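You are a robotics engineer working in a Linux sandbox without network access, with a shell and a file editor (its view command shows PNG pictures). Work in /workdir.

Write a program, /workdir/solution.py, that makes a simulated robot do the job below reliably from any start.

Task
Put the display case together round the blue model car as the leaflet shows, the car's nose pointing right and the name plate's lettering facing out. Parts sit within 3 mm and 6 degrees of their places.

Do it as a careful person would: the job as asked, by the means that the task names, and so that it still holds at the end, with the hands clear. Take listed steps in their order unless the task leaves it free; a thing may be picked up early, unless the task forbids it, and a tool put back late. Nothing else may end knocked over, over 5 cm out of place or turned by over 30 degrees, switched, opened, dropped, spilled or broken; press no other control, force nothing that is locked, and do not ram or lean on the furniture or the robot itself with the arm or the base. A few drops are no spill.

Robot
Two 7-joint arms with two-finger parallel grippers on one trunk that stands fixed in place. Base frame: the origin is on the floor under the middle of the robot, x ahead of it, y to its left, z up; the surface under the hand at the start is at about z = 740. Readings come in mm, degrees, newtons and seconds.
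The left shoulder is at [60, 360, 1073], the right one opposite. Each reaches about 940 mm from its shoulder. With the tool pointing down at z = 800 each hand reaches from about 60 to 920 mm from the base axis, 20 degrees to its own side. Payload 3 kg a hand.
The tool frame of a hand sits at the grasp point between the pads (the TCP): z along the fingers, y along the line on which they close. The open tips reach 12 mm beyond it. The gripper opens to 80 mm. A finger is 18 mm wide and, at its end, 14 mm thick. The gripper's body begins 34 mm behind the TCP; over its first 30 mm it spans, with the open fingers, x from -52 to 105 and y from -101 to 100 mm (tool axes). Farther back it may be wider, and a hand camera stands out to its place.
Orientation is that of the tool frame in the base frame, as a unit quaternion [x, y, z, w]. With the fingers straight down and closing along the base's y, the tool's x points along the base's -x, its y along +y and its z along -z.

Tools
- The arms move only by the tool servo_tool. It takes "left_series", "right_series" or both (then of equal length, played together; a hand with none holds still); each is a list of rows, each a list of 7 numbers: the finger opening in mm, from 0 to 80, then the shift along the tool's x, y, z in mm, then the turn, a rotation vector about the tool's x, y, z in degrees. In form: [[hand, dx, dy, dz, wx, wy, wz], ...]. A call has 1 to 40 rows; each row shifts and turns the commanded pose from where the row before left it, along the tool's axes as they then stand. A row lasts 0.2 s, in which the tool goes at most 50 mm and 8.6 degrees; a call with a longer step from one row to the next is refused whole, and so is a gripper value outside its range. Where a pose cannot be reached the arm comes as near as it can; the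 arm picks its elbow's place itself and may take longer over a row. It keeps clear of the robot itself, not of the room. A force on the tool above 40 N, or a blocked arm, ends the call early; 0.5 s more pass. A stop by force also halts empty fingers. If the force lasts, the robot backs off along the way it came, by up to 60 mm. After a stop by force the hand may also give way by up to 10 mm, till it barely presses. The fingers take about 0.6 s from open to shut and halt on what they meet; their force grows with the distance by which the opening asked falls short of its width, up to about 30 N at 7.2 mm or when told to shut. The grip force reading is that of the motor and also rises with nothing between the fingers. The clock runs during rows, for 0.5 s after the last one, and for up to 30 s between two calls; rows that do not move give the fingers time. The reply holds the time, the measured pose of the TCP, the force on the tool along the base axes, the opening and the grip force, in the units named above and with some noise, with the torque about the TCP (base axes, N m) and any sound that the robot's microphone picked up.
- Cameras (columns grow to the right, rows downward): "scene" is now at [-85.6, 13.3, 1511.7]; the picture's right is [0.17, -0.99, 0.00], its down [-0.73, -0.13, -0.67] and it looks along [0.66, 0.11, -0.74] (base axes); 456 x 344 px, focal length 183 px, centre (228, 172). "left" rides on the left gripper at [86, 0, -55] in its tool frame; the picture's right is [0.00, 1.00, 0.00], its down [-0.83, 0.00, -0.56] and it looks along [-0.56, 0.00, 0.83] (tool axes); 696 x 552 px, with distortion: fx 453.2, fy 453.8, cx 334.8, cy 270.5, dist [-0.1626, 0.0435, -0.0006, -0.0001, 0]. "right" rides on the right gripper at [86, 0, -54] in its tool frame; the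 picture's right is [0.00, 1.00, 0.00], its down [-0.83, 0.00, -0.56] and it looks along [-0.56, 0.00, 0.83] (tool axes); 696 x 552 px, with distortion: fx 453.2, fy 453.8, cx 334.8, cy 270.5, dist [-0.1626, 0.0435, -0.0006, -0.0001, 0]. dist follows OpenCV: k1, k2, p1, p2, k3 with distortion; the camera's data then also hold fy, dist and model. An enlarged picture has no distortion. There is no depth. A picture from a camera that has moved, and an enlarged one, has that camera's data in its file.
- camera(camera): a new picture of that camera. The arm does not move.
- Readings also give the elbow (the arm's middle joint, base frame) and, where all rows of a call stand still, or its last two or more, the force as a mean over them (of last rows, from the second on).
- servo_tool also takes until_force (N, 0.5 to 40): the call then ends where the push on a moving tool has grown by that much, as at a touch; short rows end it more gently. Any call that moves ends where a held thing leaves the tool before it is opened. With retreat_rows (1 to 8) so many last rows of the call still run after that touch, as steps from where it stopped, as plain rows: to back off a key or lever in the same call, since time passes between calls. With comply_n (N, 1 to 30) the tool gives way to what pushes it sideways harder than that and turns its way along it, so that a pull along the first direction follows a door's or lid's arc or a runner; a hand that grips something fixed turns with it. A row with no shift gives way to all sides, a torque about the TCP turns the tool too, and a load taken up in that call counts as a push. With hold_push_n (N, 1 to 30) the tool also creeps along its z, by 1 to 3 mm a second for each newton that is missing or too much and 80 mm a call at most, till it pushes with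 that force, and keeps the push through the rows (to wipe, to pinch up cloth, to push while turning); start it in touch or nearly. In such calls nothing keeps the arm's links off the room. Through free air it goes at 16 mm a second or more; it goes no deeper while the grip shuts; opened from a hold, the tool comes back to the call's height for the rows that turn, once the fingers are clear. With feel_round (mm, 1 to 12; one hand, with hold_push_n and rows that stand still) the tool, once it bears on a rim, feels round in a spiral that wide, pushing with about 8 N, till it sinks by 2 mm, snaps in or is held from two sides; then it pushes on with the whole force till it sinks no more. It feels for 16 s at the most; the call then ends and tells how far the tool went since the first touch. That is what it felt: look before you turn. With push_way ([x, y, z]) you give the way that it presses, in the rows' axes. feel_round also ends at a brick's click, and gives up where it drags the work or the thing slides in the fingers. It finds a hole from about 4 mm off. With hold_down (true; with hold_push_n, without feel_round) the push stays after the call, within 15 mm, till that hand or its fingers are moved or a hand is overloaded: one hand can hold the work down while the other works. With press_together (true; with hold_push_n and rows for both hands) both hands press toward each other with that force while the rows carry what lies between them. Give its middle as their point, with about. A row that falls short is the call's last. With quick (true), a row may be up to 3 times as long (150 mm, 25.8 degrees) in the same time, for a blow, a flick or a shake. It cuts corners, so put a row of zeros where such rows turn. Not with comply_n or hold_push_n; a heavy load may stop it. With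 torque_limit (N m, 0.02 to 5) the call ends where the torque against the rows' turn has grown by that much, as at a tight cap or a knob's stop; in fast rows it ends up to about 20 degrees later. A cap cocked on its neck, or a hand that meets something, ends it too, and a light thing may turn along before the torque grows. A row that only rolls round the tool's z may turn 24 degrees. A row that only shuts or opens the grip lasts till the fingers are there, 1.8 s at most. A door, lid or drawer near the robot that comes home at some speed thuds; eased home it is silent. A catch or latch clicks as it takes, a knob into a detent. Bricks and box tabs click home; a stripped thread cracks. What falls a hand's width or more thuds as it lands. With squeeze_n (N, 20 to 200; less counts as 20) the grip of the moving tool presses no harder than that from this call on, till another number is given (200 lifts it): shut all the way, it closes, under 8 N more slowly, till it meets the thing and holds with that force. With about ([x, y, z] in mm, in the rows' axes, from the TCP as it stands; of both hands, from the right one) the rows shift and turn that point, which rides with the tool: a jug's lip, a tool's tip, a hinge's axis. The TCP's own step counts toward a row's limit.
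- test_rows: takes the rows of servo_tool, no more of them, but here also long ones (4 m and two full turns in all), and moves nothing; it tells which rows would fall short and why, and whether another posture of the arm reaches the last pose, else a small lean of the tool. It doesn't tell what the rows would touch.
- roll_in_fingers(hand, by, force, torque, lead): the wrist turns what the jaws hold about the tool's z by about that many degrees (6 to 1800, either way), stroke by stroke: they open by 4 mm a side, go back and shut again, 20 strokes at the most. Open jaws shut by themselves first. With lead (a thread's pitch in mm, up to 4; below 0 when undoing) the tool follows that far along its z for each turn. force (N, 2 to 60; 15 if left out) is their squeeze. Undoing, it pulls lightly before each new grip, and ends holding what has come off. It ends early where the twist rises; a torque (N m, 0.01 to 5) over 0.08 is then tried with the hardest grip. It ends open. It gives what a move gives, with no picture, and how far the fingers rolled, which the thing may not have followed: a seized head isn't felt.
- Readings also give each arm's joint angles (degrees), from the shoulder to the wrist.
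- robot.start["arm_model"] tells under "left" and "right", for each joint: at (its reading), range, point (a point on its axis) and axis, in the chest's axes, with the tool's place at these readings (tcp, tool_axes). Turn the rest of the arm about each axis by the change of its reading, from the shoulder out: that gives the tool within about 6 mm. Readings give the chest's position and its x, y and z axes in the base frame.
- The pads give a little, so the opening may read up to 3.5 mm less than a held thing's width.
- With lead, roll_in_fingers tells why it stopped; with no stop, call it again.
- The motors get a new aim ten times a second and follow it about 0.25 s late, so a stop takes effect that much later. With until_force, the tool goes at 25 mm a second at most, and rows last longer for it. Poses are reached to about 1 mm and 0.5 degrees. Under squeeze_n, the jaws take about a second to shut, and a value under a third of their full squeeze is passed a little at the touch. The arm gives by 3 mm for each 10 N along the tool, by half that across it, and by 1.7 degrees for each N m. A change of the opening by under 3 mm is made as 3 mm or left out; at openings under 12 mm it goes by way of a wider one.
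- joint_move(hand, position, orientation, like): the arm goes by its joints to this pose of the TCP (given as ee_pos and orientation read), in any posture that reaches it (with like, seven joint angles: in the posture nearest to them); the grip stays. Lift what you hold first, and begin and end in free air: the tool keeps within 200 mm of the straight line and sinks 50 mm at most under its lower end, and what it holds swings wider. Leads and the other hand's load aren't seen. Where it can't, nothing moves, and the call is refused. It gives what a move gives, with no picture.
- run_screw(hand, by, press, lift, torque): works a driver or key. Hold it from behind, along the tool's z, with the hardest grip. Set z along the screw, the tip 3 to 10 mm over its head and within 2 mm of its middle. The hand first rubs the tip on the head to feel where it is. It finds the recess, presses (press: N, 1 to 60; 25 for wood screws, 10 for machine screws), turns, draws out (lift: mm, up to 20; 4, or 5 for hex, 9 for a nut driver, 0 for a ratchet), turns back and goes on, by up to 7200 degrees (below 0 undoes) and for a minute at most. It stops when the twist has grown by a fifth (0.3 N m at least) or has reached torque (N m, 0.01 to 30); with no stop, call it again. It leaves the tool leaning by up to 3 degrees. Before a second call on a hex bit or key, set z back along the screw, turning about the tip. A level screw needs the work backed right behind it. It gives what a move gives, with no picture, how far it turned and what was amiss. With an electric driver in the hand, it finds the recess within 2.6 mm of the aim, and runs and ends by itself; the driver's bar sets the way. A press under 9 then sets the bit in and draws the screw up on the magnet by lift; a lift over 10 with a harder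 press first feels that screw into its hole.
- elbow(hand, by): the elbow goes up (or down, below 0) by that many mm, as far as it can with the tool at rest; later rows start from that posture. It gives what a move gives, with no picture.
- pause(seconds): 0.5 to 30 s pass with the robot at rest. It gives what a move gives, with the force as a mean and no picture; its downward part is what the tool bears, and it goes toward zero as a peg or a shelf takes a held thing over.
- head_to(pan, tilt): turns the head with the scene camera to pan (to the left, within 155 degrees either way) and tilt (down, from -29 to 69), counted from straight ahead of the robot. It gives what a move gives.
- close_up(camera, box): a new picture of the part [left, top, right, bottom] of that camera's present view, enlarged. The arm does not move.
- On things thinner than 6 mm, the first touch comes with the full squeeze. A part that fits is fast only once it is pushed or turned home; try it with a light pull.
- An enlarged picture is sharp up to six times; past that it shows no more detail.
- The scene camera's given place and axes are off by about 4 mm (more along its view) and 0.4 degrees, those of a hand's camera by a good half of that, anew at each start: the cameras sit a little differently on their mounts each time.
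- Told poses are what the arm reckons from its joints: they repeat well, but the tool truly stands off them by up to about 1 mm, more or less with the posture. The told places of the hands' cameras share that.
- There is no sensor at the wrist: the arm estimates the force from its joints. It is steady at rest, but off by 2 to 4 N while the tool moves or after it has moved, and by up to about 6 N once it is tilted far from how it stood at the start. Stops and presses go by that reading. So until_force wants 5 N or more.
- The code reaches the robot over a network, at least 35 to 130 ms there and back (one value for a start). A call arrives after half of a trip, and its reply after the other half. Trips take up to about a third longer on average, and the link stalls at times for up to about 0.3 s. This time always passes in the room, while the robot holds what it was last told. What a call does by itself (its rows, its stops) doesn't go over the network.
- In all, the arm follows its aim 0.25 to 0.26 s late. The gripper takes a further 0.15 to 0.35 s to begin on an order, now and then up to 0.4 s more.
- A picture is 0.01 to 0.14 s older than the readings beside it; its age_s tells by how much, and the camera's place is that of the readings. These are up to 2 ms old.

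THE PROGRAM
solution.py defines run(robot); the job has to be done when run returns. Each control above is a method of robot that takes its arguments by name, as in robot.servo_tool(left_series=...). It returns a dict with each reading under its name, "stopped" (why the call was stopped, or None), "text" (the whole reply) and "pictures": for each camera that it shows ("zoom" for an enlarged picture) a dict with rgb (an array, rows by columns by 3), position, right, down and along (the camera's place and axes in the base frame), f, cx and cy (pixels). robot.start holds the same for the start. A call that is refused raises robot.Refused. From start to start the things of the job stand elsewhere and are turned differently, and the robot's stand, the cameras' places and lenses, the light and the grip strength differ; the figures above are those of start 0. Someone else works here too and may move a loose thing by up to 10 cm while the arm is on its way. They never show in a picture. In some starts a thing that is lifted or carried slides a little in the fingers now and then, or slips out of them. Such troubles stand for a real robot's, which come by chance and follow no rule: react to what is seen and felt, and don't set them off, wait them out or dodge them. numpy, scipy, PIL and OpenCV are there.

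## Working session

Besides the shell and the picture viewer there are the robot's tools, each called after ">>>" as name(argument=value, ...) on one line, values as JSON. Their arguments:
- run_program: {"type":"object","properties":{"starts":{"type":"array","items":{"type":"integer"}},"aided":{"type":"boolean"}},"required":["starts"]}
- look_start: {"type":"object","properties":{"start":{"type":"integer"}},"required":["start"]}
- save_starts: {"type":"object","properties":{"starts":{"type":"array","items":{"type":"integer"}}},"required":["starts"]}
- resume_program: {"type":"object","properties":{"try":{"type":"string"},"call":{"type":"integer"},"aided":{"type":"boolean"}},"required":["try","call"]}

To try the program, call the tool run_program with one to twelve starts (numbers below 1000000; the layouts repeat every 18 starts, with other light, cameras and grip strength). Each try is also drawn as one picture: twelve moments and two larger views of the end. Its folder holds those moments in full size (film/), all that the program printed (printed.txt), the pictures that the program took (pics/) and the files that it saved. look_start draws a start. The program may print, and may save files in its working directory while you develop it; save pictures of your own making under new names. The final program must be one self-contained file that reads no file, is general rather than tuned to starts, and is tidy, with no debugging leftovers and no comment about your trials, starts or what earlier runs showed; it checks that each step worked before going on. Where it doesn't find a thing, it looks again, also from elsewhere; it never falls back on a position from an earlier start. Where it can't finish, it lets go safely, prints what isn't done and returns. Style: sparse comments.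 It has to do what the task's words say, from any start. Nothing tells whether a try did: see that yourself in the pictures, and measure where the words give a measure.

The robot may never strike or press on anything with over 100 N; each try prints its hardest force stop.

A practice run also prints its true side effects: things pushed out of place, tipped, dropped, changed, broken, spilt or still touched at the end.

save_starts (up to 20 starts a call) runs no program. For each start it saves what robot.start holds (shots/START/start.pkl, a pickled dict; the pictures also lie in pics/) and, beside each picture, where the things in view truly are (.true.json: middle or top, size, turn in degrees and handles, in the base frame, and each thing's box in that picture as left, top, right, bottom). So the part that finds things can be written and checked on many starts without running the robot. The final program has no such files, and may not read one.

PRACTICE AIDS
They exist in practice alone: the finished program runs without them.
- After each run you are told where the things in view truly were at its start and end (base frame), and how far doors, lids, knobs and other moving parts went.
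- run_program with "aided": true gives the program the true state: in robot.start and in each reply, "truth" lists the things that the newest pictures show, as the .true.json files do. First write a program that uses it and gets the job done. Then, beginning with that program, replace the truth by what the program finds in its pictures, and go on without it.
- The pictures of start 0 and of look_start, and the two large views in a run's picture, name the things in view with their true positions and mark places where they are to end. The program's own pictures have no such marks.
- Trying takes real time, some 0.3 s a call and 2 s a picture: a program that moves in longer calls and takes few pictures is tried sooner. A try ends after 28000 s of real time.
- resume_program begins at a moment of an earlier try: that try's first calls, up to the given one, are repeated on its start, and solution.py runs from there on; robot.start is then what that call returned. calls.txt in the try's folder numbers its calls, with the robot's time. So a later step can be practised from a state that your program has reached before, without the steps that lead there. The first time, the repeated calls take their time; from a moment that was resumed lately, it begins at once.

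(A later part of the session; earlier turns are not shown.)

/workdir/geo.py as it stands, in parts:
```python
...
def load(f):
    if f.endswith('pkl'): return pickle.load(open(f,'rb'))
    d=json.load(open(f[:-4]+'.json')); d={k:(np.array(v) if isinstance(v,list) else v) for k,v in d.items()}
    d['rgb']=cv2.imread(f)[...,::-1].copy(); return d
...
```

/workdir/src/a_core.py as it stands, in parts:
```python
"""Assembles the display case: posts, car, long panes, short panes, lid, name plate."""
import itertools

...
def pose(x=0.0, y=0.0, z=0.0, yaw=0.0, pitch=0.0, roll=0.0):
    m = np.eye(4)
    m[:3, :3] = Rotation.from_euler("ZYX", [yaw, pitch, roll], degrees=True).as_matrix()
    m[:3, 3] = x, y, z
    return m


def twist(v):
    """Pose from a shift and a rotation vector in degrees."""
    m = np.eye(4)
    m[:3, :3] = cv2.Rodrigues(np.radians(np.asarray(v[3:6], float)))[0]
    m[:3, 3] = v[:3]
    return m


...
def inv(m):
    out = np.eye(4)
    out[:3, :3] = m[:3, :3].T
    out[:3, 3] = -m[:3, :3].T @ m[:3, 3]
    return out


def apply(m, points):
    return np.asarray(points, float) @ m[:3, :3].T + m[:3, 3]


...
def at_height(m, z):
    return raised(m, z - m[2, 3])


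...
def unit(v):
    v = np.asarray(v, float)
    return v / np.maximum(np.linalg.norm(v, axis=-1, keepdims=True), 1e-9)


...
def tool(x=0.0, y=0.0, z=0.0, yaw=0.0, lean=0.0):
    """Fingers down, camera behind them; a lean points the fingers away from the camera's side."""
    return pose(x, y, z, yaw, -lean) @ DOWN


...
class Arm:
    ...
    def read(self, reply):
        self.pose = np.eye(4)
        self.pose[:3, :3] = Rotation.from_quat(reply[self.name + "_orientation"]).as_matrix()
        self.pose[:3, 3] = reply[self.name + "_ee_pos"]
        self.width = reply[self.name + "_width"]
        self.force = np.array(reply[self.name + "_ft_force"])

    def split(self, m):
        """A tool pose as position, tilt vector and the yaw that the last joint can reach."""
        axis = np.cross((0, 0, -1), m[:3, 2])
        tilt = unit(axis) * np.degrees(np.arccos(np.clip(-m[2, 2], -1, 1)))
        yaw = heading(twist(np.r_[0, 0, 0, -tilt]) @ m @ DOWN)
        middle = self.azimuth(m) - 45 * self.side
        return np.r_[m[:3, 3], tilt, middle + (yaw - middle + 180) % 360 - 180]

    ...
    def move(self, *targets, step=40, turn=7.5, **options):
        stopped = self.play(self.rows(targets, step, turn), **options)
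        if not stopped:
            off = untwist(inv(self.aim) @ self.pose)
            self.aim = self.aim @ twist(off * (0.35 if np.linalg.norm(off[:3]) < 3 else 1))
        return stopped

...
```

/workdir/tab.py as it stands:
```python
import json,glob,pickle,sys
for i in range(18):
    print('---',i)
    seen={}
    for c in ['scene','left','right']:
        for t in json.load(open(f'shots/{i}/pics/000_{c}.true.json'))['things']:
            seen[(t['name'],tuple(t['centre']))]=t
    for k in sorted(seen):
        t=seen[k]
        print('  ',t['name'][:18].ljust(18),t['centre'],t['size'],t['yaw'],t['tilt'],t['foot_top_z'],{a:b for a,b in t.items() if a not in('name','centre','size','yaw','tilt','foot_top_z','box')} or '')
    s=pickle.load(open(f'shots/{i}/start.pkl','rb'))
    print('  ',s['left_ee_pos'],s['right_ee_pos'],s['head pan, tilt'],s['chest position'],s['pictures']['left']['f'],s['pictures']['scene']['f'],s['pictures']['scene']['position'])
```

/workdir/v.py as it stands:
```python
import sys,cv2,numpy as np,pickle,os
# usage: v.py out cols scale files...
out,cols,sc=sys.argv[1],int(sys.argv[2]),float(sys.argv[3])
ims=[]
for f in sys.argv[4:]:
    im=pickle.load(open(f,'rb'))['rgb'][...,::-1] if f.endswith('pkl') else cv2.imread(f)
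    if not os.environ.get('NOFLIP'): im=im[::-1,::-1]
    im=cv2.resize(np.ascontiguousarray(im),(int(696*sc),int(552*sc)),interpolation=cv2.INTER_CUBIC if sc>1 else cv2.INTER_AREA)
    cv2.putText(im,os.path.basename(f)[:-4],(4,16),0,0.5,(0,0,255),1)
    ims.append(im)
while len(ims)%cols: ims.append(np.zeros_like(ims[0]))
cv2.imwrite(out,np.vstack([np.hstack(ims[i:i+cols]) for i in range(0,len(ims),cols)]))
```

```bash
cd /workdir; ls runs/010_start2; python3 v.py tmp/m.png 3 0.75 runs/010_start2/0[1-9]_*.pkl; python3 tab.py | head -24
```

```text
01_overR.pkl
02_overL.pkl
03_call.pkl
04_calbl.pkl
05_calr.pkl
06_calbr.pkl
07_postpre.pkl
08_posthover.pkl
09_postdone.pkl
10_postpre.pkl
11_posthover.pkl
12_postdone.pkl
13_postpre.pkl
14_posthover.pkl
15_postdone.pkl
16_postpre.pkl
17_posthover.pkl
18_longpre.pkl
19_longhover.pkl
20_longscene.pkl
21_longdone.pkl
22_longpre.pkl
23_longhover.pkl
24_longscene.pkl
25_longdone.pkl
26_shortpre.pkl
27_shorthover.pkl
28_shortscene.pkl
29_shortdone.pkl
30_shortpre.pkl
31_shorthover.pkl
32_shortscene.pkl
33_shortdone.pkl
calls.txt
film
film.png
pics
printed.txt
solution.py
--- 0
   blue model car     [541.0, -185.0, 774.0] [187.0, 82.0, 48.0] 0.0 0 [750.0, 798.0] 
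   case plinth        [507.0, 115.0, 765.0] [252.0, 160.0, 30.0] -90.0 0 [750.0, 780.0] 
   clear case lid     [553.0, 445.0, 766.0] [243.0, 131.0, 33.0] -138.0 0 [750.0, 783.0] 
   display case proje [560.0, 105.0, 754.0] [720.0, 320.0, 28.0] -90.0 0 [740.0, 768.0] 
   long clear pane    [540.0, -100.0, 784.0] [213.0, 3.0, 68.0] 0.0 0 [750.0, 818.0] 
   long clear pane    [540.0, -60.0, 784.0] [213.0, 3.0, 68.0] 0.0 0 [750.0, 818.0] 
   name plate         [490.0, 283.0, 759.0] [76.0, 12.0, 18.0] 0.0 0 [750.0, 768.0] 
   short clear pane   [652.0, 260.0, 784.0] [101.0, 3.0, 68.0] 0.0 0 [750.0, 818.0] 
   short clear pane   [652.0, 300.0, 784.0] [101.0, 3.0, 68.0] 0.0 0 [750.0, 818.0] 
   slotted corner pos [665.0, 55.0, 793.0] [14.0, 14.0, 87.0] -90.0 0 [750.0, 837.0] 
   slotted corner pos [665.0, 105.0, 793.0] [14.0, 14.0, 87.0] -90.0 0 [750.0, 837.0] 
   slotted corner pos [665.0, 155.0, 793.0] [14.0, 14.0, 87.0] -90.0 0 [750.0, 837.0] 
   slotted corner pos [665.0, 205.0, 793.0] [14.0, 14.0, 87.0] -90.0 0 [750.0, 837.0] 
   [509.3, 328.5, 1061.4] [505.0, -104.0, 1062.9] [9.6, 48.1] [-0.1, 0.1, 1073.0] 453.2 183.2 [ -85.6   13.3 1511.7]
--- 1
   blue model car     [534.0, -262.0, 769.0] [187.0, 82.0, 48.0] -133.0 5 [736.0, 802.0] 
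   case plinth        [457.0, 115.0, 765.0] [252.0, 160.0, 30.0] -90.0 0 [750.0, 780.0] 
   clear case lid     [569.0, 452.0, 766.0] [243.0, 131.0, 33.0] 110.0 0 [750.0, 783.0] 
   display case proje [510.0, 105.0, 754.0] [720.0, 320.0, 28.0] -90.0 0 [740.0, 768.0] 
   long clear pane    [490.0, -100.0, 784.0] [213.0, 3.0, 68.0] 0.0 0 [750.0, 818.0] 
   long clear pane    [490.0, -60.0, 784.0] [213.0, 3.0, 68.0] 0.0 0 [750.0, 818.0] 
   name plate         [500.0, 285.0, 759.0] [76.0, 12.0, 18.0] -2.0 0 [750.0, 768.0] 
   short clear pane   [602.0, 260.0, 784.0] [101.0, 3.0, 68.0] 0.0 0 [750.0, 818.0] Traceback (most recent call last):
  File "/workdir/tab.py", line 10, in <module>
    print('  ',t['name'][:18].ljust(18),t['centre'],t['size'],t['yaw'],t['tilt'],t['foot_top_z'],{a:b for a,b in t.items() if a not in('name','centre','size','yaw','tilt','foot_top_z','box')} or '')
    ~~~~~^^^^^^^^^^^^^^^^^^^^^^^^^^^^^^^^^^^^^^^^^^^^^^^^^^^^^^^^^^^^^^^^^^^^^^^^^^^^^^^^^^^^^^^^^^^^^^^^^^^^^^^^^^^^^^^^^^^^^^^^^^^^^^^^^^^^^^^^^^^^^^^^^^^^^^^^^^^^^^^^^^^^^^^^^^^^^^^^^^^^^^^^^^^^^
BrokenPipeError: [Errno 32] Broken pipe
```

View /workdir/tmp/m.png

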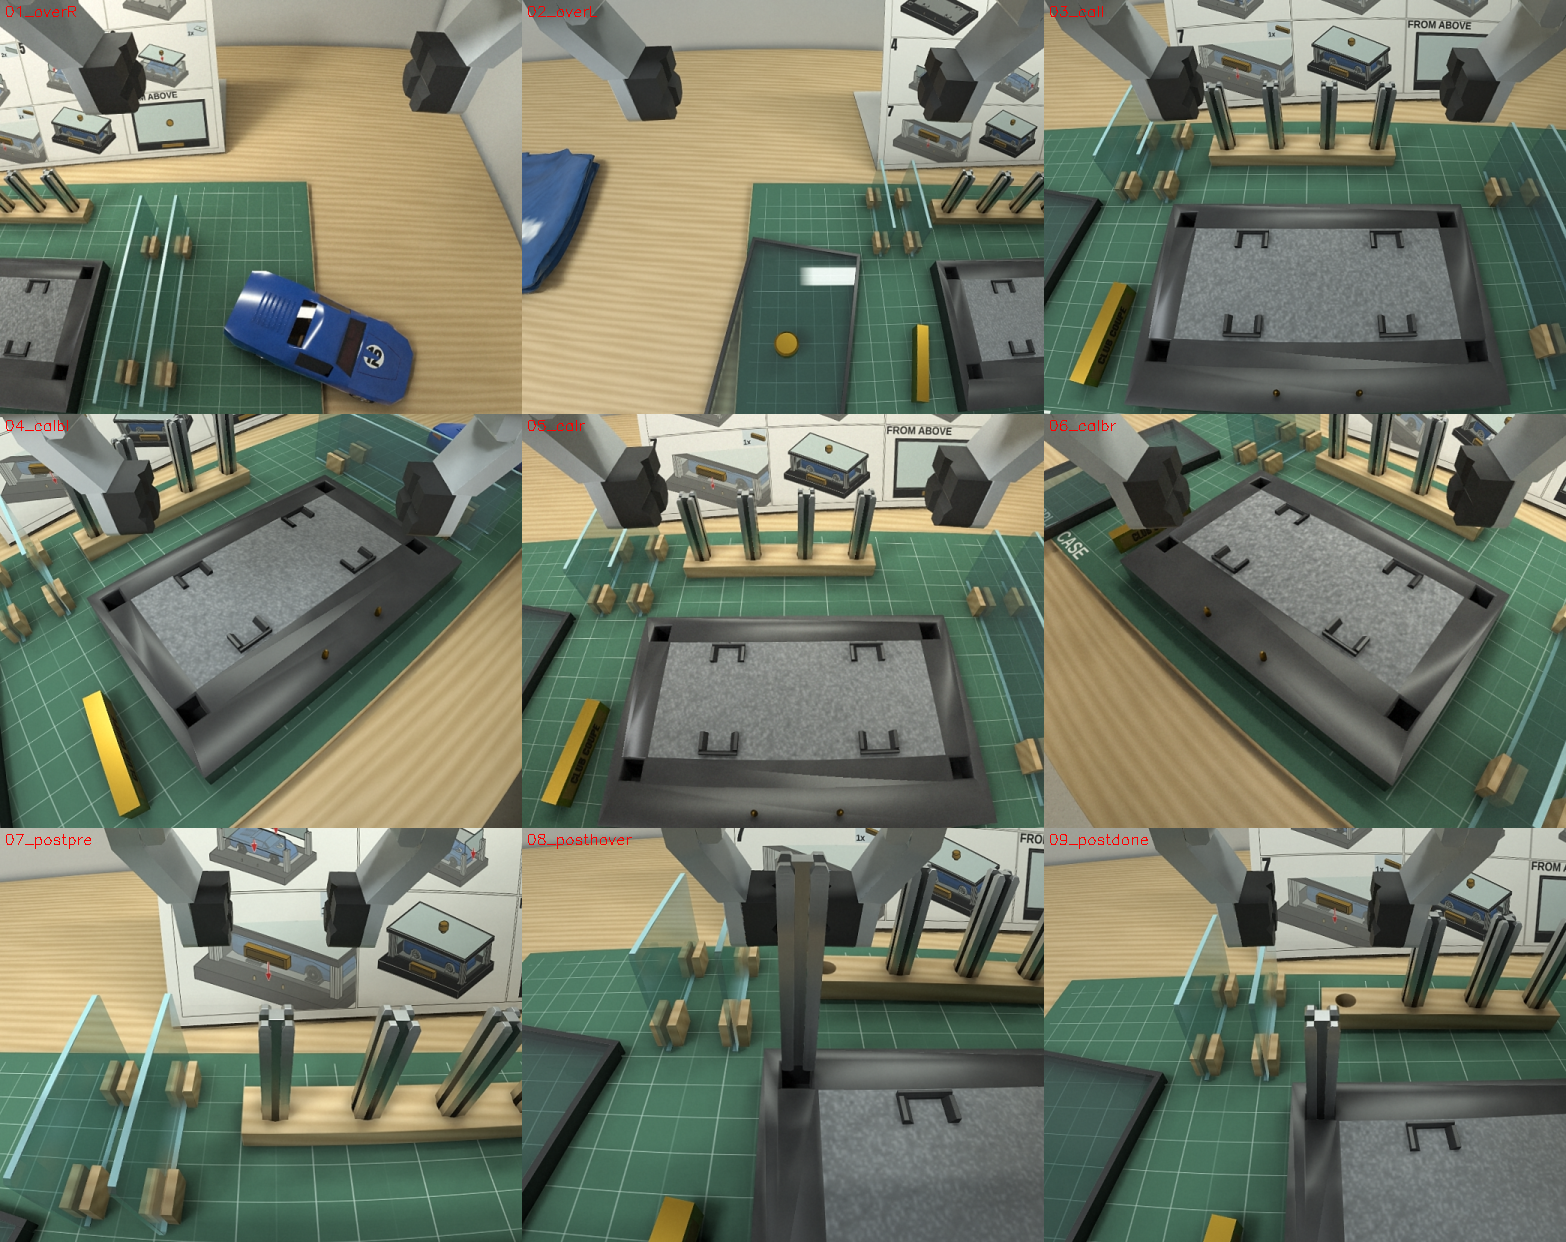

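View /workdir/start0/pics/000_scene.png

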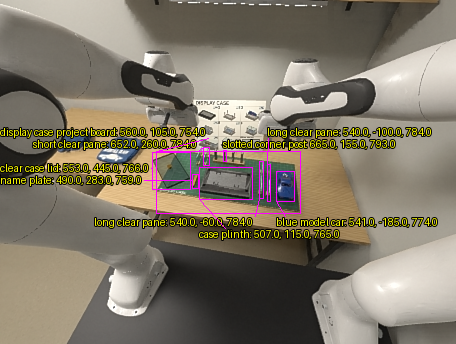

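```bash
cd /workdir; cat > src/b_shapes.py <<'EOF'


# ---------------------------------------------------------------- shapes


def box(x, y, z):
    """Middle and half sizes of a box; each side is a range or a half size about zero."""
    ends = np.array([(-v, v) if np.isscalar(v) else sorted(v) for v in (x, y, z)], float)
    return np.r_[ends.mean(1), (ends[:, 1] - ends[:, 0]) / 2]


SIGNS = list(itertools.product((-1, 1), repeat=2))
CORNERS = np.array(list(itertools.product((-1, 1), repeat=3)))


def outline(b, inset=0.0):
    """The edges of a box or a flat rectangle, left short of the corners."""
    lines = set()
    for axis, signs in itertools.product(range(3), SIGNS):
        if b[3 + axis] > inset:
            start = np.insert(np.delete(b[3:], axis) * signs, axis, 0) + b[:3]
            run = np.eye(3)[axis] * (b[3 + axis] - inset)
            lines.add((tuple(start - run), tuple(start + run)))
    return sorted(lines)


def circle(radius, z, n=20):
    a = np.linspace(0, 2 * np.pi, n + 1)
    p = np.c_[radius * np.cos(a), radius * np.sin(a), np.full(n + 1, z)]
    return list(zip(p[:-1], p[1:]))


def along_lines(lines, step):
    """Points on the lines, each with its line's direction."""
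    out = []
    for a, b in np.array(lines, float):
        n = max(1, round(np.linalg.norm(b - a) / step))
        out += [np.r_[a + (b - a) * (i + 0.5) / n, unit(b - a)] for i in range(n)]
    return np.array(out)


class Shape:
    def __init__(self, boxes, edges=None, clear=False):
        self.boxes, self.edges, self.clear = np.array(boxes), edges, clear
        self.corners = (self.boxes[:, None, :3] + self.boxes[:, None, 3:] * CORNERS).reshape(-1, 3)
        self.radius = np.linalg.norm(self.corners, axis=1).max()


class Thing:
    def __init__(self, shape, place, name=""):
        self.shape, self.pose, self.name = shape, place, name

    def at(self, place):
        return Thing(self.shape, place, self.name)

    def heights(self):
        z = apply(self.pose, self.shape.corners)[:, 2]
        return z.min(), z.max()

    def gap(self, other):
        """Clearance between two things, negative where they overlap."""
        m = inv(other.pose) @ self.pose
        far = np.linalg.norm(m[:3, 3]) - self.shape.radius - other.shape.radius
        if far > 30:
            return far
        turned = m[:3, :3].T
        axes = np.vstack([np.eye(3), turned, np.cross(np.eye(3)[:, None], turned).reshape(9, 3)])
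        axes = unit(axes[np.linalg.norm(axes, axis=1) > 1e-3]).T
        a, b = self.shape.boxes, other.shape.boxes
        between = (apply(m, a[:, :3]) @ axes)[:, None] - b[:, :3] @ axes
        return (abs(between) - (a[:, 3:] @ abs(turned @ axes))[:, None] - b[:, 3:] @ abs(axes)).max(2).min()

    def hides(self, eye, points):
        if self.shape.clear:
            return np.zeros(len(points), bool)
        m = inv(self.pose)
        eye = apply(m, eye)
        ray = (apply(m, points) - eye)[:, None] + 1e-9
        middle, half = self.shape.boxes[:, :3] - eye, np.maximum(self.shape.boxes[:, 3:] - 0.25, 0.01)
        enter = (middle / ray - half / abs(ray)).max(2)
        leave = (middle / ray + half / abs(ray)).min(2)
        return ((enter < leave) & (enter < 1) & (leave > 0)).any(1)


@functools.lru_cache(None)
def hand_shape(width):
    w = width / 2
    boxes = [box(20, 101, (-110, -34)), box((-52, -20), 16, (-84, -44)), box((75, 110), 14, (-81, -46)),
             box((20, 80), 14, (-98, -62)), box(46, 46, (-270, -110))]
    for s in (-1, 1):
        boxes += [box(9, (s * w, s * (w + 14.5)), (-5, 12)), box(10, (s * (w + 2), s * (w + 20)), (-14, -5)),
                  box(11, (s * (w + 4), s * (w + 27)), (-34, -14))]
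    return Shape(boxes)


SOCKETS = [(10 + 54 * i, 110 * j) for i, j in SIGNS]
PLINTH = Shape([box(80, 126, (-22, 0))], np.vstack(
    [along_lines(outline(box(80, 126, 0), 3) + outline(box((-35, 55), 100, 0), 3), 6)]
    + [along_lines(outline(box((x - 8.75, x + 8.75), (y - 8.75, y + 8.75), 0), 2), 2) for x, y in SOCKETS]))
EOF
cat > src/c_vision.py <<'EOF'


# ---------------------------------------------------------------- vision


class View:
    def __init__(self, picture, mount=np.eye(4)):
        self.rgb = cv2.GaussianBlur(np.asarray(picture["rgb"], np.float32), (0, 0), 0.6)
        u, _, vt = np.linalg.svd(np.array([picture["right"], picture["down"], picture["along"]], float).T)
        self.told = np.eye(4)
        self.told[:3, :3], self.told[:3, 3] = u @ vt, picture["position"]
        self.pose = self.told @ mount
        self.size = np.array(self.rgb.shape[1::-1])
        self.focal = np.array([picture["f"], picture.get("fy") or picture["f"]], float)
        self.centre = np.array([picture["cx"], picture["cy"]], float) - 0.5
        self.dist = np.array(picture["dist"] if picture.get("dist") is not None else np.zeros(5), float)
        self.blockers = []

    def project(self, local):
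        """Pixels of points given in the camera's frame."""
        x, y = np.moveaxis(local[..., :2] / np.maximum(local[..., 2:], 1e-3), -1, 0)
        k1, k2, p1, p2, k3 = self.dist
        r2 = np.minimum(x * x + y * y, 2.0)
        g = 1 + r2 * (k1 + r2 * (k2 + r2 * k3))
        bent = [x * g + 2 * p1 * x * y + p2 * (r2 + 2 * x * x), y * g + p1 * (r2 + 2 * y * y) + 2 * p2 * x * y]
        return np.stack(bent, -1) * self.focal + self.centre

    def pixels(self, points):
        return self.project(apply(inv(self.pose), points))

    def rays(self, pixels):
        flat = (np.asarray(pixels, float) - self.centre) / self.focal
        flat = cv2.undistortPoints(flat.reshape(-1, 1, 2), np.eye(3), self.dist).reshape(-1, 2)
        return unit(np.c_[flat, np.ones(len(flat))]) @ self.pose[:3, :3].T

    def ground(self, pixels, z):
        rays = self.rays(pixels)
        return self.pose[:3, 3] + rays * (z - self.pose[2, 3]) / rays[:, 2:]

    def inside(self, pixels, border=4):
        return ((pixels > border) & (pixels < self.size - 1 - border)).all(-1)

    def shows(self, points, also=()):
        seen = self.inside(self.pixels(points))
        for thing in list(also) + self.blockers:
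            seen &= ~thing.hides(self.pose[:3, 3], points)
        return seen

    def sample(self, pixels, image=None):
        image = self.rgb if image is None else image
        flat = pixels.reshape(-1, pixels.shape[-2], 2).astype(np.float32)
        values = cv2.remap(image, flat, None, cv2.INTER_LINEAR, borderMode=cv2.BORDER_REPLICATE)
        return values.reshape(pixels.shape[:-1] + image.shape[2:])

    def crossings(self, pixels, normals, reach, most=5):
        """Offsets and weights of the clearest edges that cross each normal within reach."""
        steps = np.arange(-reach - 2, reach + 2.1, 0.5)
        sideways = normals[:, ::-1] * (1, -1)
        strip = np.array([self.sample((pixels + k * sideways)[:, None] + steps[:, None] * normals[:, None])
                          for k in (-2, -1, 0, 1, 2)])
        line = strip.mean(0)
        slope = np.linalg.norm(line[:, 2:] - line[:, :-2], axis=2)
        skew = np.linalg.norm(strip[3:].sum(0) - strip[:2].sum(0), axis=2)[:, 1:-1] / 6
        level = np.linalg.norm(line[:, 1:-1], axis=2) + 40
        a, b, c = slope[:, :-2], slope[:, 1:-1], slope[:, 2:]
        contrast = (np.maximum(slope - 2 * skew, 0) / level)[:, 1:-1]
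        weight = np.where((b > a) & (b >= c), contrast ** 2 / (contrast ** 2 + 0.03 ** 2), 0)
        offset = steps[2:-2] + 0.25 * np.clip((a - c) / np.minimum(a - 2 * b + c, -1e-6), -1, 1)
        best = np.argsort(-weight, 1)[:, :most]
        return np.take_along_axis(offset, best, 1), np.take_along_axis(weight, best, 1)


class Fit:
    """Moves model edges onto picture edges.

    sights are (view, thing) pairs. vary(x) gives for each the pose of the thing in the camera's
    frame; x starts from zero and is expected within about sigma.
    """

    def __init__(self, sights, vary, sigma, starts=40):
        self.sights, self.vary, self.sigma = sights, vary, np.asarray(sigma, float)
        self.u = np.zeros(len(self.sigma))
        self.match, self.count, self.spread = 0.0, 0, self.sigma
        for n in (starts, 1, 1):
            self.step(n)
        self.x = self.u * self.sigma

    def step(self, starts):
        nudges = np.vstack([np.zeros(len(self.u)), np.eye(len(self.u)) * 0.01])
        poses = [self.vary((self.u + d) * self.sigma) for d in nudges]
        slopes, offsets, weights = [], [], []
        for i, (view, thing) in enumerate(self.sights):
            placed = thing.at(view.pose @ poses[0][i])
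            edges = thing.shape.edges
            edges = edges[view.shows(apply(placed.pose, edges[:, :3]), [placed])]
            if len(edges) < 3:
                continue
            uv = np.array([view.project(apply(p[i], edges[:, :3])) for p in poses])
            normals = unit(view.project(apply(poses[0][i], edges[:, :3] + edges[:, 3:])) - uv[0])[:, ::-1] * (1, -1)
            slope = ((uv[1:] - uv[0]) * normals).sum(2).T / 0.01
            reach = np.clip(2.5 * np.median(np.linalg.norm(slope, axis=1)), 5, 40) if starts > 1 else 4
            offset, weight = view.crossings(uv[0], normals, round(reach), 8 if starts > 1 else 3)
            slopes.append(slope), offsets.append(offset), weights.append(weight)
        if not slopes:
            return
        slope, offset, weight = map(np.vstack, (slopes, offsets, weights))
        rng = np.random.default_rng(0)
        d = np.vstack([np.zeros(len(self.u)), 1.2 * rng.standard_normal((40 * starts - 40, len(self.u)))])
        coarse = np.clip(0.25 * np.median(np.linalg.norm(slope, axis=1)), 1.5, 4) if starts > 1 else 1.0
        if starts > 1:
            some = rng.permutation(len(slope))[:120]
            miss = offset[some] - (d @ slope[some].T)[..., None]
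            score = (weight[some] / (1 + (miss / coarse) ** 2)).max(2).mean(1) - 0.004 * (d ** 2).sum(1)
            d = d[np.r_[0, np.argsort(-score)[:starts]]]
        for width in np.geomspace(coarse, 0.8, 10 if starts > 1 else 5):
            miss = offset - (d @ slope.T)[..., None]
            near = weight * np.exp(-0.5 * (miss / width) ** 2)
            share = near / (near.sum(2, keepdims=True) + 0.2) / (2 * width) ** 2
            normal = (share.sum(2)[:, None] * slope.T) @ slope + np.eye(len(self.u))
            pull = (share * miss).sum(2) @ slope - self.u - d
            d = d + np.linalg.solve(normal, pull[..., None])[..., 0]
        match = near.max(2).mean(1)
        best = np.argmax(match - 0.004 * ((self.u + d) ** 2).sum(1))
        self.u, self.match, self.count = self.u + d[best], match[best], len(slope)
        self.spread = np.sqrt(np.diag(np.linalg.inv(normal[best]))) * self.sigma


def locate(thing, views, sigma, pivot=None, starts=40):
    """The thing's pose refined in the views; sigma holds shifts and turns in the pivot's frame."""
    pivot = thing.pose if pivot is None else pivot
    rest = inv(pivot) @ thing.pose
    before = [inv(view.pose) @ pivot for view in views]
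    fit = Fit([(view, thing) for view in views], lambda x: [m @ twist(x) @ rest for m in before], sigma, starts)
    fit.pose = pivot @ twist(fit.x) @ rest
    return fit
EOF
sed -i 's/^import itertools/import functools\nimport itertools/' src/a_core.py
cat > lib.py <<'EOF'
import glob,pickle,sys,time,os
for _f in sorted(glob.glob('/workdir/src/[a-z]_*.py')): exec(compile(open(_f).read(),_f,'exec'))
np.set_printoptions(precision=2,suppress=True,linewidth=200)
def ld(f): return pickle.load(open(glob.glob(f)[0],'rb'))
def truth(p,name): return [t for t in p['truth'] if name in t['name']]
def draw(view,things,sc=2,crop=None,col=(0,0,255),gain=1.4,im=None):
    if im is None:
        im=cv2.resize((255*(np.clip(view.rgb,0,255)/255)**(1/gain)).astype(np.uint8)[...,::-1],None,fx=sc,fy=sc,interpolation=cv2.INTER_CUBIC)
    for t in things:
        e=t.shape.edges; P=apply(t.pose,e[:,:3]); s=view.shows(P,[t]); uv=(view.pixels(P[s])+.5)*sc-.5
        for u,v in uv: cv2.circle(im,(int(round(u*16)),int(round(v*16))),12,col,-1,cv2.LINE_AA,4)
    if crop is not None: im=im[int(crop[1]*sc):int(crop[3]*sc),int(crop[0]*sc):int(crop[2]*sc)]
    return im
def save(name,ims,cols=2,flip=True):
    h=max(i.shape[0] for i in ims); w=max(i.shape[1] for i in ims)
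    ims=[np.pad(i[::-1,::-1] if flip else i,((0,h-i.shape[0]),(0,w-i.shape[1]),(0,0))) for i in ims]
    while len(ims)%cols: ims.append(np.zeros_like(ims[0]))
    cv2.imwrite(name,np.vstack([np.hstack(ims[i:i+cols]) for i in range(0,len(ims),cols)]))
def hand_of(p): return Thing(hand_shape(round(p['width'])),p['tool'])
EOF
cat > t1.py <<'EOF'
from lib import *
ims=[]
for s in (2,4,9,15):
  for tags in (('call','calbl'),('calr','calbr')):
    ps=[ld(f'runs/010_start{s}/*_{t}.pkl') for t in tags]
    c=truth(ps[0],'plinth')[0]['centre']; K=pose(c[0],c[1],772)
    vs=[View(p) for p in ps]
    for v,p in zip(vs,ps): v.blockers=[hand_of(p)]
    pl=Thing(PLINTH,K)
    out=[]
    for v in vs:
        t=time.time(); f=locate(pl,[v],[3,3,3,.5,.5,.5]); out.append(f)
        print(s,tags[0],f.x,f.spread,round(f.match,2),f.count,round(time.time()-t,2))
        if s==2 and tags[0]=='call': ims.append(draw(v,[pl.at(f.pose)],2))
save('tmp/m.png',ims[:1],1)
EOF
python3 t1.py
```

```text
2 call [0. 0. 0. 0. 0. 0.] [3.  3.  3.  0.5 0.5 0.5] 0.0 0 0.0
2 call [0. 0. 0. 0. 0. 0.] [3.  3.  3.  0.5 0.5 0.5] 0.0 0 0.0
2 calr [0. 0. 0. 0. 0. 0.] [3.  3.  3.  0.5 0.5 0.5] 0.0 0 0.0
2 calr [0. 0. 0. 0. 0. 0.] [3.  3.  3.  0.5 0.5 0.5] 0.0 0 0.0
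4 call [0. 0. 0. 0. 0. 0.] [3.  3.  3.  0.5 0.5 0.5] 0.0 0 0.0
4 call [0. 0. 0. 0. 0. 0.] [3.  3.  3.  0.5 0.5 0.5] 0.0 0 0.0
4 calr [0. 0. 0. 0. 0. 0.] [3.  3.  3.  0.5 0.5 0.5] 0.0 0 0.0
4 calr [0. 0. 0. 0. 0. 0.] [3.  3.  3.  0.5 0.5 0.5] 0.0 0 0.0
9 call [0. 0. 0. 0. 0. 0.] [3.  3.  3.  0.5 0.5 0.5] 0.0 0 0.0
9 call [0. 0. 0. 0. 0. 0.] [3.  3.  3.  0.5 0.5 0.5] 0.0 0 0.0
9 calr [0. 0. 0. 0. 0. 0.] [3.  3.  3.  0.5 0.5 0.5] 0.0 0 0.0
9 calr [0. 0. 0. 0. 0. 0.] [3.  3.  3.  0.5 0.5 0.5] 0.0 0 0.0
15 call [0. 0. 0. 0. 0. 0.] [3.  3.  3.  0.5 0.5 0.5] 0.0 0 0.0
15 call [0. 0. 0. 0. 0. 0.] [3.  3.  3.  0.5 0.5 0.5] 0.0 0 0.0
15 calr [0. 0. 0. 0. 0. 0.] [3.  3.  3.  0.5 0.5 0.5] 0.0 0 0.0
15 calr [0. 0. 0. 0. 0. 0.] [3.  3.  3.  0.5 0.5 0.5] 0.0 0 0.0
```

View /workdir/tmp/m.png

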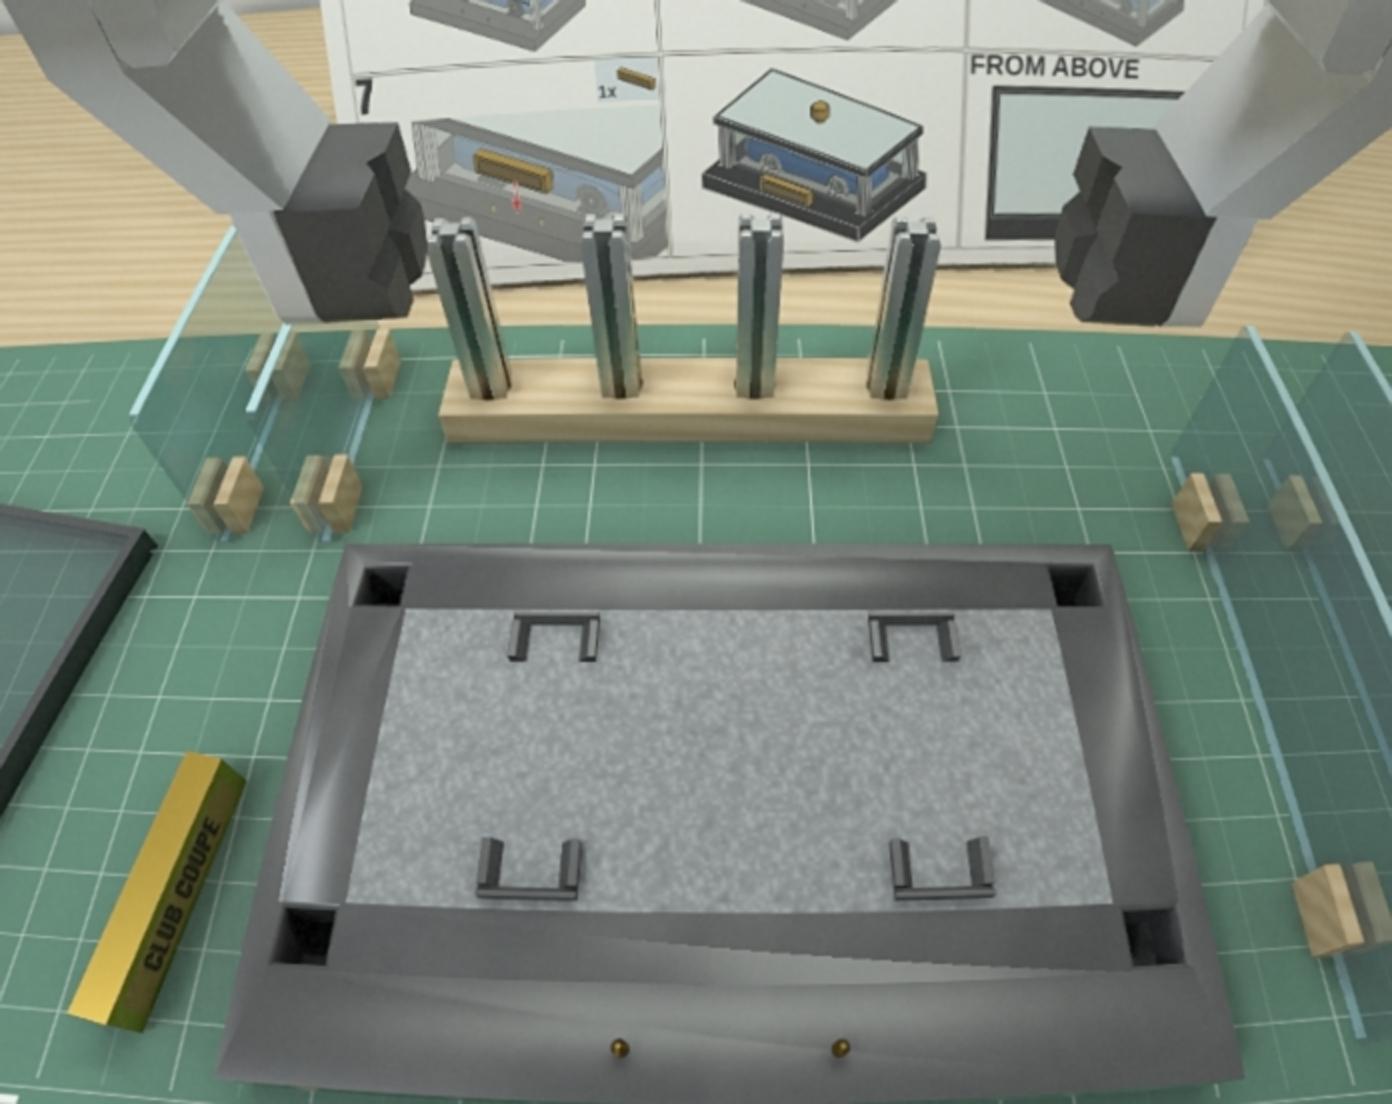

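```bash
cd /workdir; sed -i 's/return ((enter < leave) \& (enter < 1) \& (leave > 0)).any(1)/return ((enter < leave) \& (enter < 1) \& (enter > 0)).any(1)/' src/b_shapes.py; python3 t1.py
```

```text
2 call [ 1.87 -2.5  -3.3  -0.01  0.31 -0.13] [0.11 0.21 0.22 0.18 0.17 0.08] 0.58 313 0.08
2 call [ 0.32 -3.87 -3.83  0.19  0.1  -0.06] [0.17 0.11 0.27 0.11 0.14 0.08] 0.75 327 0.05
2 calr [-2.7  -2.35  6.45 -0.14 -0.12  0.26] [0.13 0.22 0.21 0.19 0.17 0.09] 0.57 298 0.06
2 calr [-2.23 -2.33  6.34 -0.26 -0.32  0.27] [0.16 0.11 0.26 0.11 0.14 0.08] 0.74 326 0.06
4 call [ 0.75 -0.21  0.2   0.18 -0.21  0.34] [0.13 0.23 0.23 0.2  0.19 0.09] 0.49 304 0.06
4 call [ 0.84  0.27  0.06 -0.08 -0.14  0.28] [0.17 0.12 0.28 0.12 0.15 0.08] 0.64 328 0.05
4 calr [ 0.49 -1.63  0.95  0.23 -0.07  0.2 ] [0.13 0.23 0.23 0.2  0.18 0.09] 0.5 302 0.05
4 calr [ 1.1  -1.5   0.57 -0.08  0.01  0.06] [0.17 0.11 0.27 0.12 0.15 0.08] 0.68 324 0.05
9 call [-1.08 -2.49  7.3  -0.22 -0.03  0.07] [0.12 0.22 0.2  0.19 0.16 0.09] 0.6 300 0.05
9 call [-1.93 -0.54  6.9  -0.14  0.11  0.07] [0.16 0.1  0.27 0.11 0.15 0.07] 0.75 314 0.05
9 calr [-0.54 -1.09  4.08  0.1   0.01  0.08] [0.13 0.24 0.22 0.21 0.18 0.1 ] 0.51 299 0.04
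9 calr [-0.28 -1.74  3.49 -0.2  -0.06 -0.03] [0.17 0.11 0.28 0.11 0.15 0.08] 0.7 320 0.05
15 call [ 2.77 -2.18 -1.03  0.04  0.17 -0.18] [0.11 0.21 0.21 0.18 0.17 0.08] 0.57 320 0.05
15 call [ 0.97 -4.02 -1.58  0.2  -0.02 -0.08] [0.17 0.11 0.28 0.11 0.14 0.08] 0.72 325 0.05
15 calr [-1.31 -3.02  4.05 -0.1  -0.04 -0.2 ] [0.13 0.22 0.2  0.19 0.17 0.09] 0.59 299 0.05
15 calr [ 0.61 -3.37  3.91 -0.2  -0.22 -0.4 ] [0.16 0.11 0.27 0.11 0.14 0.08] 0.76 321 0.05
```

View /workdir/tmp/m.png

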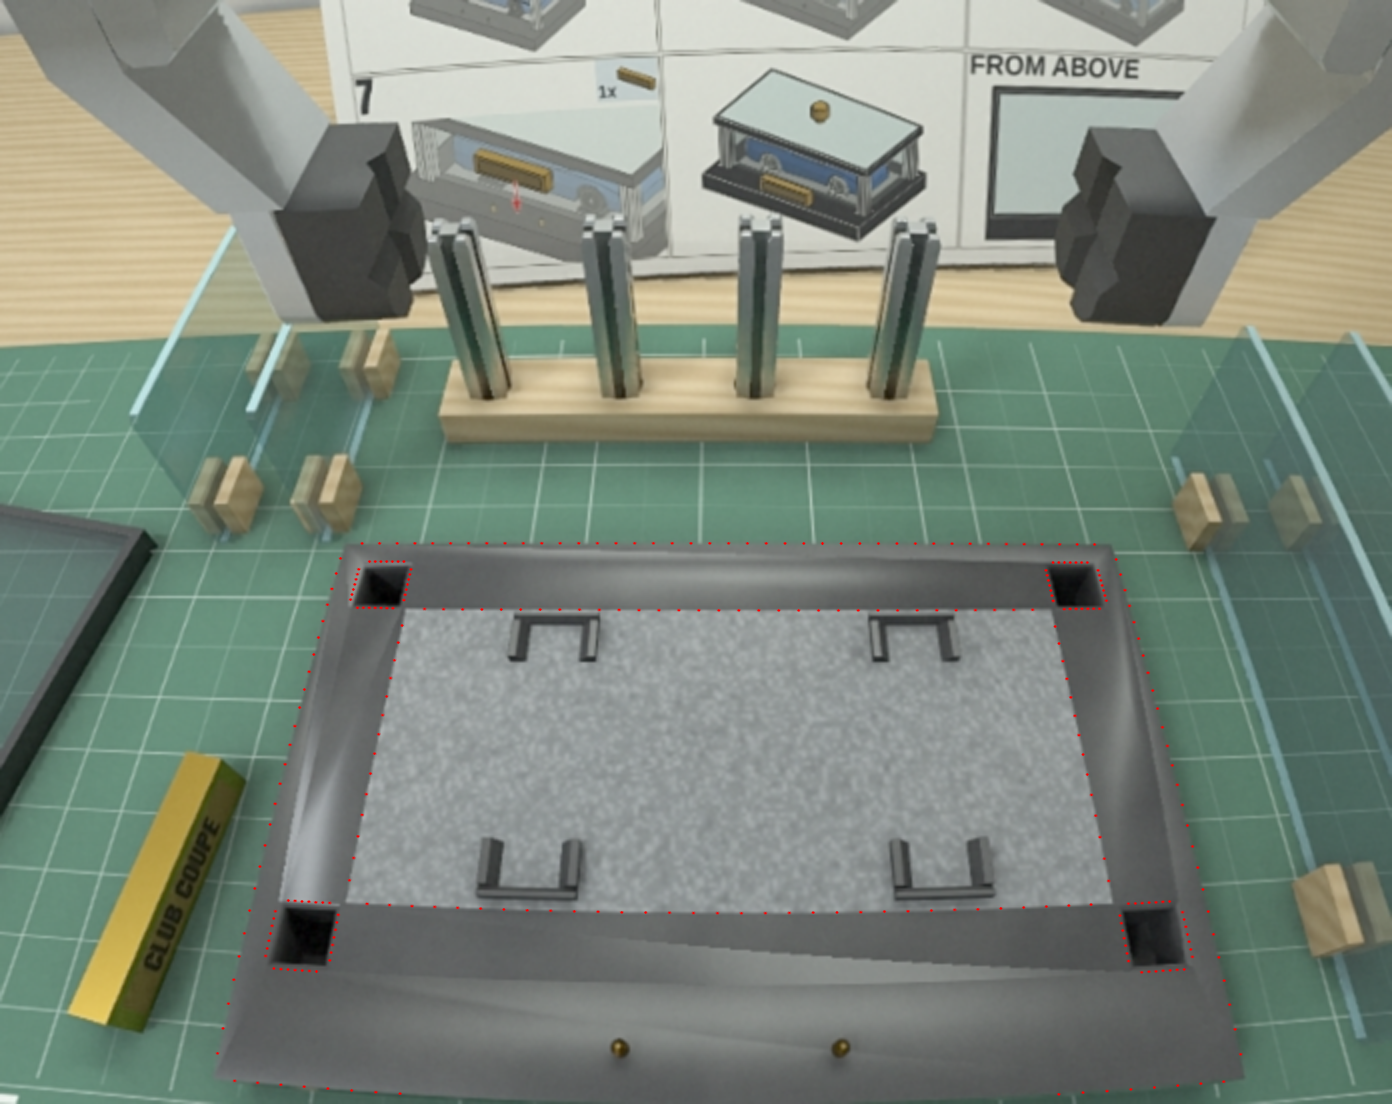

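```bash
cd /workdir; cat > t2.py <<'EOF'
from lib import *
acc=[];res=5
xs=np.arange(-90,90,1/res); ys=np.arange(-135,135,1/res); X,Y=np.meshgrid(xs,ys,indexing='ij')
for s in (2,4,9,15):
  for t in ('call','calbl','calr','calbr'):
    p=ld(f'runs/010_start{s}/*_{t}.pkl')
    c=truth(p,'plinth')[0]['centre']; K=pose(c[0],c[1],772)
    v=View(p); v.blockers=[hand_of(p)]
    f=locate(Thing(PLINTH,K),[v],[3,3,4,.5,.5,.5])
    uv=v.pixels(apply(f.pose,np.stack([X,Y,0*X],-1)))
    acc.append(v.sample(uv))
acc=np.array(acc); m=np.median(acc,0)
def prof(axis,lo,hi,a,b):
    out=[]
    for im in acc:
        if axis==0: line=im[(xs>lo)&(xs<hi)][:,(ys>a)&(ys<b)].mean(1); c=xs[(xs>lo)&(xs<hi)]
        else: line=im[(xs>a)&(xs<b)][:,(ys>lo)&(ys<hi)].mean(0); c=ys[(ys>lo)&(ys<hi)]
        g=np.linalg.norm(line[2:]-line[:-2],axis=1); out.append(c[1:-1][g.argmax()])
    return np.array(out)
for n,a in dict(far=(0,76,84,-60,60),near=(0,-84,-76,-60,60),feltfar=(0,52,58,-30,30),feltnear=(0,-38,-32,-30,30),left=(1,122,130,-30,40),right=(1,-130,-122,-30,40),feltl=(1,96,104,-20,40),feltr=(1,-104,-96,-20,40)).items():
    r=prof(*a); print(n,np.median(r).round(2),r.round(1))
for x,y in SOCKETS:
    print(x,y,[np.round(np.percentile(prof(*a)-o,[20,50,80]),1).tolist() for a,o in (((0,x+5,x+11,y-4,y+4),x),((0,x-11,x-5,y-4,y+4),x),((1,y+5,y+11,x-4,x+4),y),((1,y-11,y-5,x-4,x+4),y))])
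save('tmp/m.png',[(255*(m/255)**.7).astype(np.uint8)[...,::-1]],1)
EOF
python3 t2.py
```

```text
far 78.5 [77.  80.  76.6 80.  76.8 80.  77.  79.8 76.6 80.  76.6 79.8 77.2 80.  77.2 80. ]
near -80.0 [-79.8 -80.  -76.4 -80.  -76.4 -80.  -76.4 -80.  -76.4 -80.  -76.4 -80.  -80.  -80.  -76.4 -80. ]
feltfar 55.1 [55.  55.2 55.  55.2 54.8 55.2 55.  55.2 55.  55.2 55.  55.2 55.  55.2 55.  55.2]
feltnear -35.0 [-34.8 -35.  -34.8 -35.  -35.  -35.  -35.  -35.  -35.  -35.  -34.8 -35.  -34.8 -35.  -35.  -35. ]
left 125.8 [125.8 126.  125.8 126.  125.8 126.  125.8 125.8 125.8 126.  125.8 125.8 125.8 126.  125.8 126. ]
right -125.8 [-125.6 -126.  -125.8 -126.  -125.6 -125.4 -125.8 -126.  -126.  -125.8 -125.8 -126.  -125.6 -125.8 -126.  -126. ]
feltl 100.0 [ 99.8 100.  100.  100.2 100.  100.  100.  100.2 100.  100.  100.  100.2  99.8 100.  100.  100. ]
feltr -100.0 [-100.  -100.2  -99.8 -100.   -99.8 -100.2  -99.8 -100.  -100.  -100.2  -99.8 -100.  -100.  -100.2 -100.  -100. ]
-44 -110 [[6.4, 6.7, 6.8], [-7.6, -7.4, -7.2], [6.4, 7.9, 8.4], [-7.0, -6.8, -6.2]]
-44 110 [[6.6, 6.8, 8.4], [-7.6, -7.3, -7.0], [5.6, 6.6, 6.8], [-8.4, -7.8, -6.0]]
64 -110 [[7.0, 7.7, 8.4], [-8.4, -8.2, -7.8], [7.0, 7.8, 8.2], [-7.6, -7.1, -6.6]]
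64 110 [[6.2, 6.8, 7.4], [-8.4, -8.2, -8.0], [6.0, 7.0, 7.2], [-8.2, -7.8, -6.8]]
```

View /workdir/tmp/m.png

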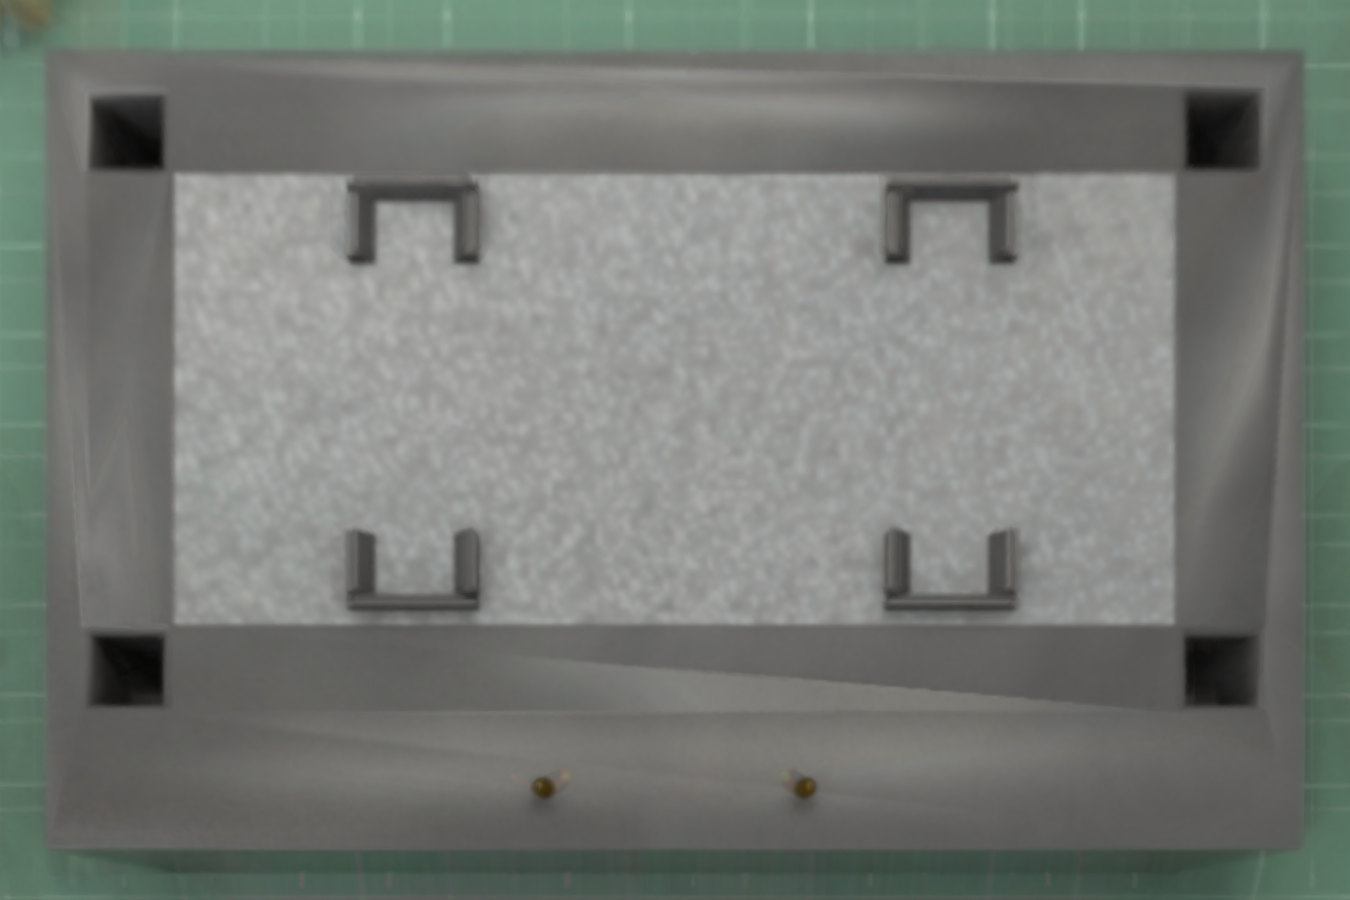

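```bash
cd /workdir
cat > aid.py <<'EOF'
import pickle
np.set_printoptions(precision=1,suppress=True,linewidth=200)
class Aid:
    def __init__(s,robot):
        s.robot=robot; s.A={h:Arm(robot,h) for h in('left','right')}; s.t=robot.start['truth']; s.n=0
        orig=robot.servo_tool
        def servo(**kw):
            r=orig(**kw)
            extra=[l[:200] for l in r['text'].split('\n') if not l.startswith(('left_','right_','time','chest','head','left joints','right joints','stopped'))]
            if extra or (r['stopped'] and 'as much as was asked' not in r['stopped']): print('!!',s.n,r['time'],r['stopped'],extra)
            return r
        robot.servo_tool=servo
        c=s.things('plinth')
        if c: s.K=pose(c[0]['centre'][0],c[0]['centre'][1],772)
    def things(s,name): return [x for x in s.t if name in x['name']]
    def shot(s,c,tag):
        A=s.A; r=s.robot.camera(camera=c); p=r['pictures'][c]; s.t=r['truth']; p['truth']=r['truth']
        if c in A: p['tool']=A[c].pose; p['width']=A[c].width
        p['arms']={h:(A[h].pose,A[h].width) for h in A}
        s.n+=1; pickle.dump(p,open('%02d_%s.pkl'%(s.n,tag),'wb')); return p
    def park(s,a): a.move(at_height(a.aim,max(a.aim[2,3],960)),tool(450,s.K[1,3]+a.side*380,1040))
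EOF
cat > e.py <<'EOF'
def run(robot):
    S=Aid(robot); K=S.K; L,R=S.A['left'],S.A['right']
    car=S.things('car')[0]['centre']; lid=S.things('lid')[0]['centre']; pl=S.things('plate')[0]['centre']
    S.park(L); S.park(R)
    for a in (L,R):
        h=a.name[0]
        for yaw in (-120,-60,0,60):
            a.move(K@tool(-10,0,160,a.side*yaw)); S.shot(a.name,'cal'+h)
        a.move(K@tool(-10,0,160,0,20)); S.shot(a.name,'lean'+h)
        a.grip=40; a.move(K@tool(-10,0,160,0,-15)); S.shot(a.name,'lean'+h)
        a.grip=10; a.move(K@tool(-50,0,220,0)); S.shot(a.name,'high'+h)
        a.grip=80
        S.park(a)
    R.move(K@tool(-50,-320,290)); S.shot('right','overR')
    L.move(K@tool(-50,290,290)); S.shot('left','overL')
    for yaw in (0,-90):
        L.move(tool(lid[0],lid[1],930,yaw)); S.shot('left','lid')
    L.move(tool(lid[0],lid[1],850,-90)); S.shot('left','lid')
    for yaw in (-90,0,-180):
        L.move(tool(pl[0],pl[1],880,yaw)); S.shot('left','plate')
    for yaw in (0,90,180):
        R.move(tool(car[0],car[1],930,yaw)); S.shot('right','car')
EOF
cat src/a_core.py aid.py e.py > solution.py
```

```text
(no output)
```

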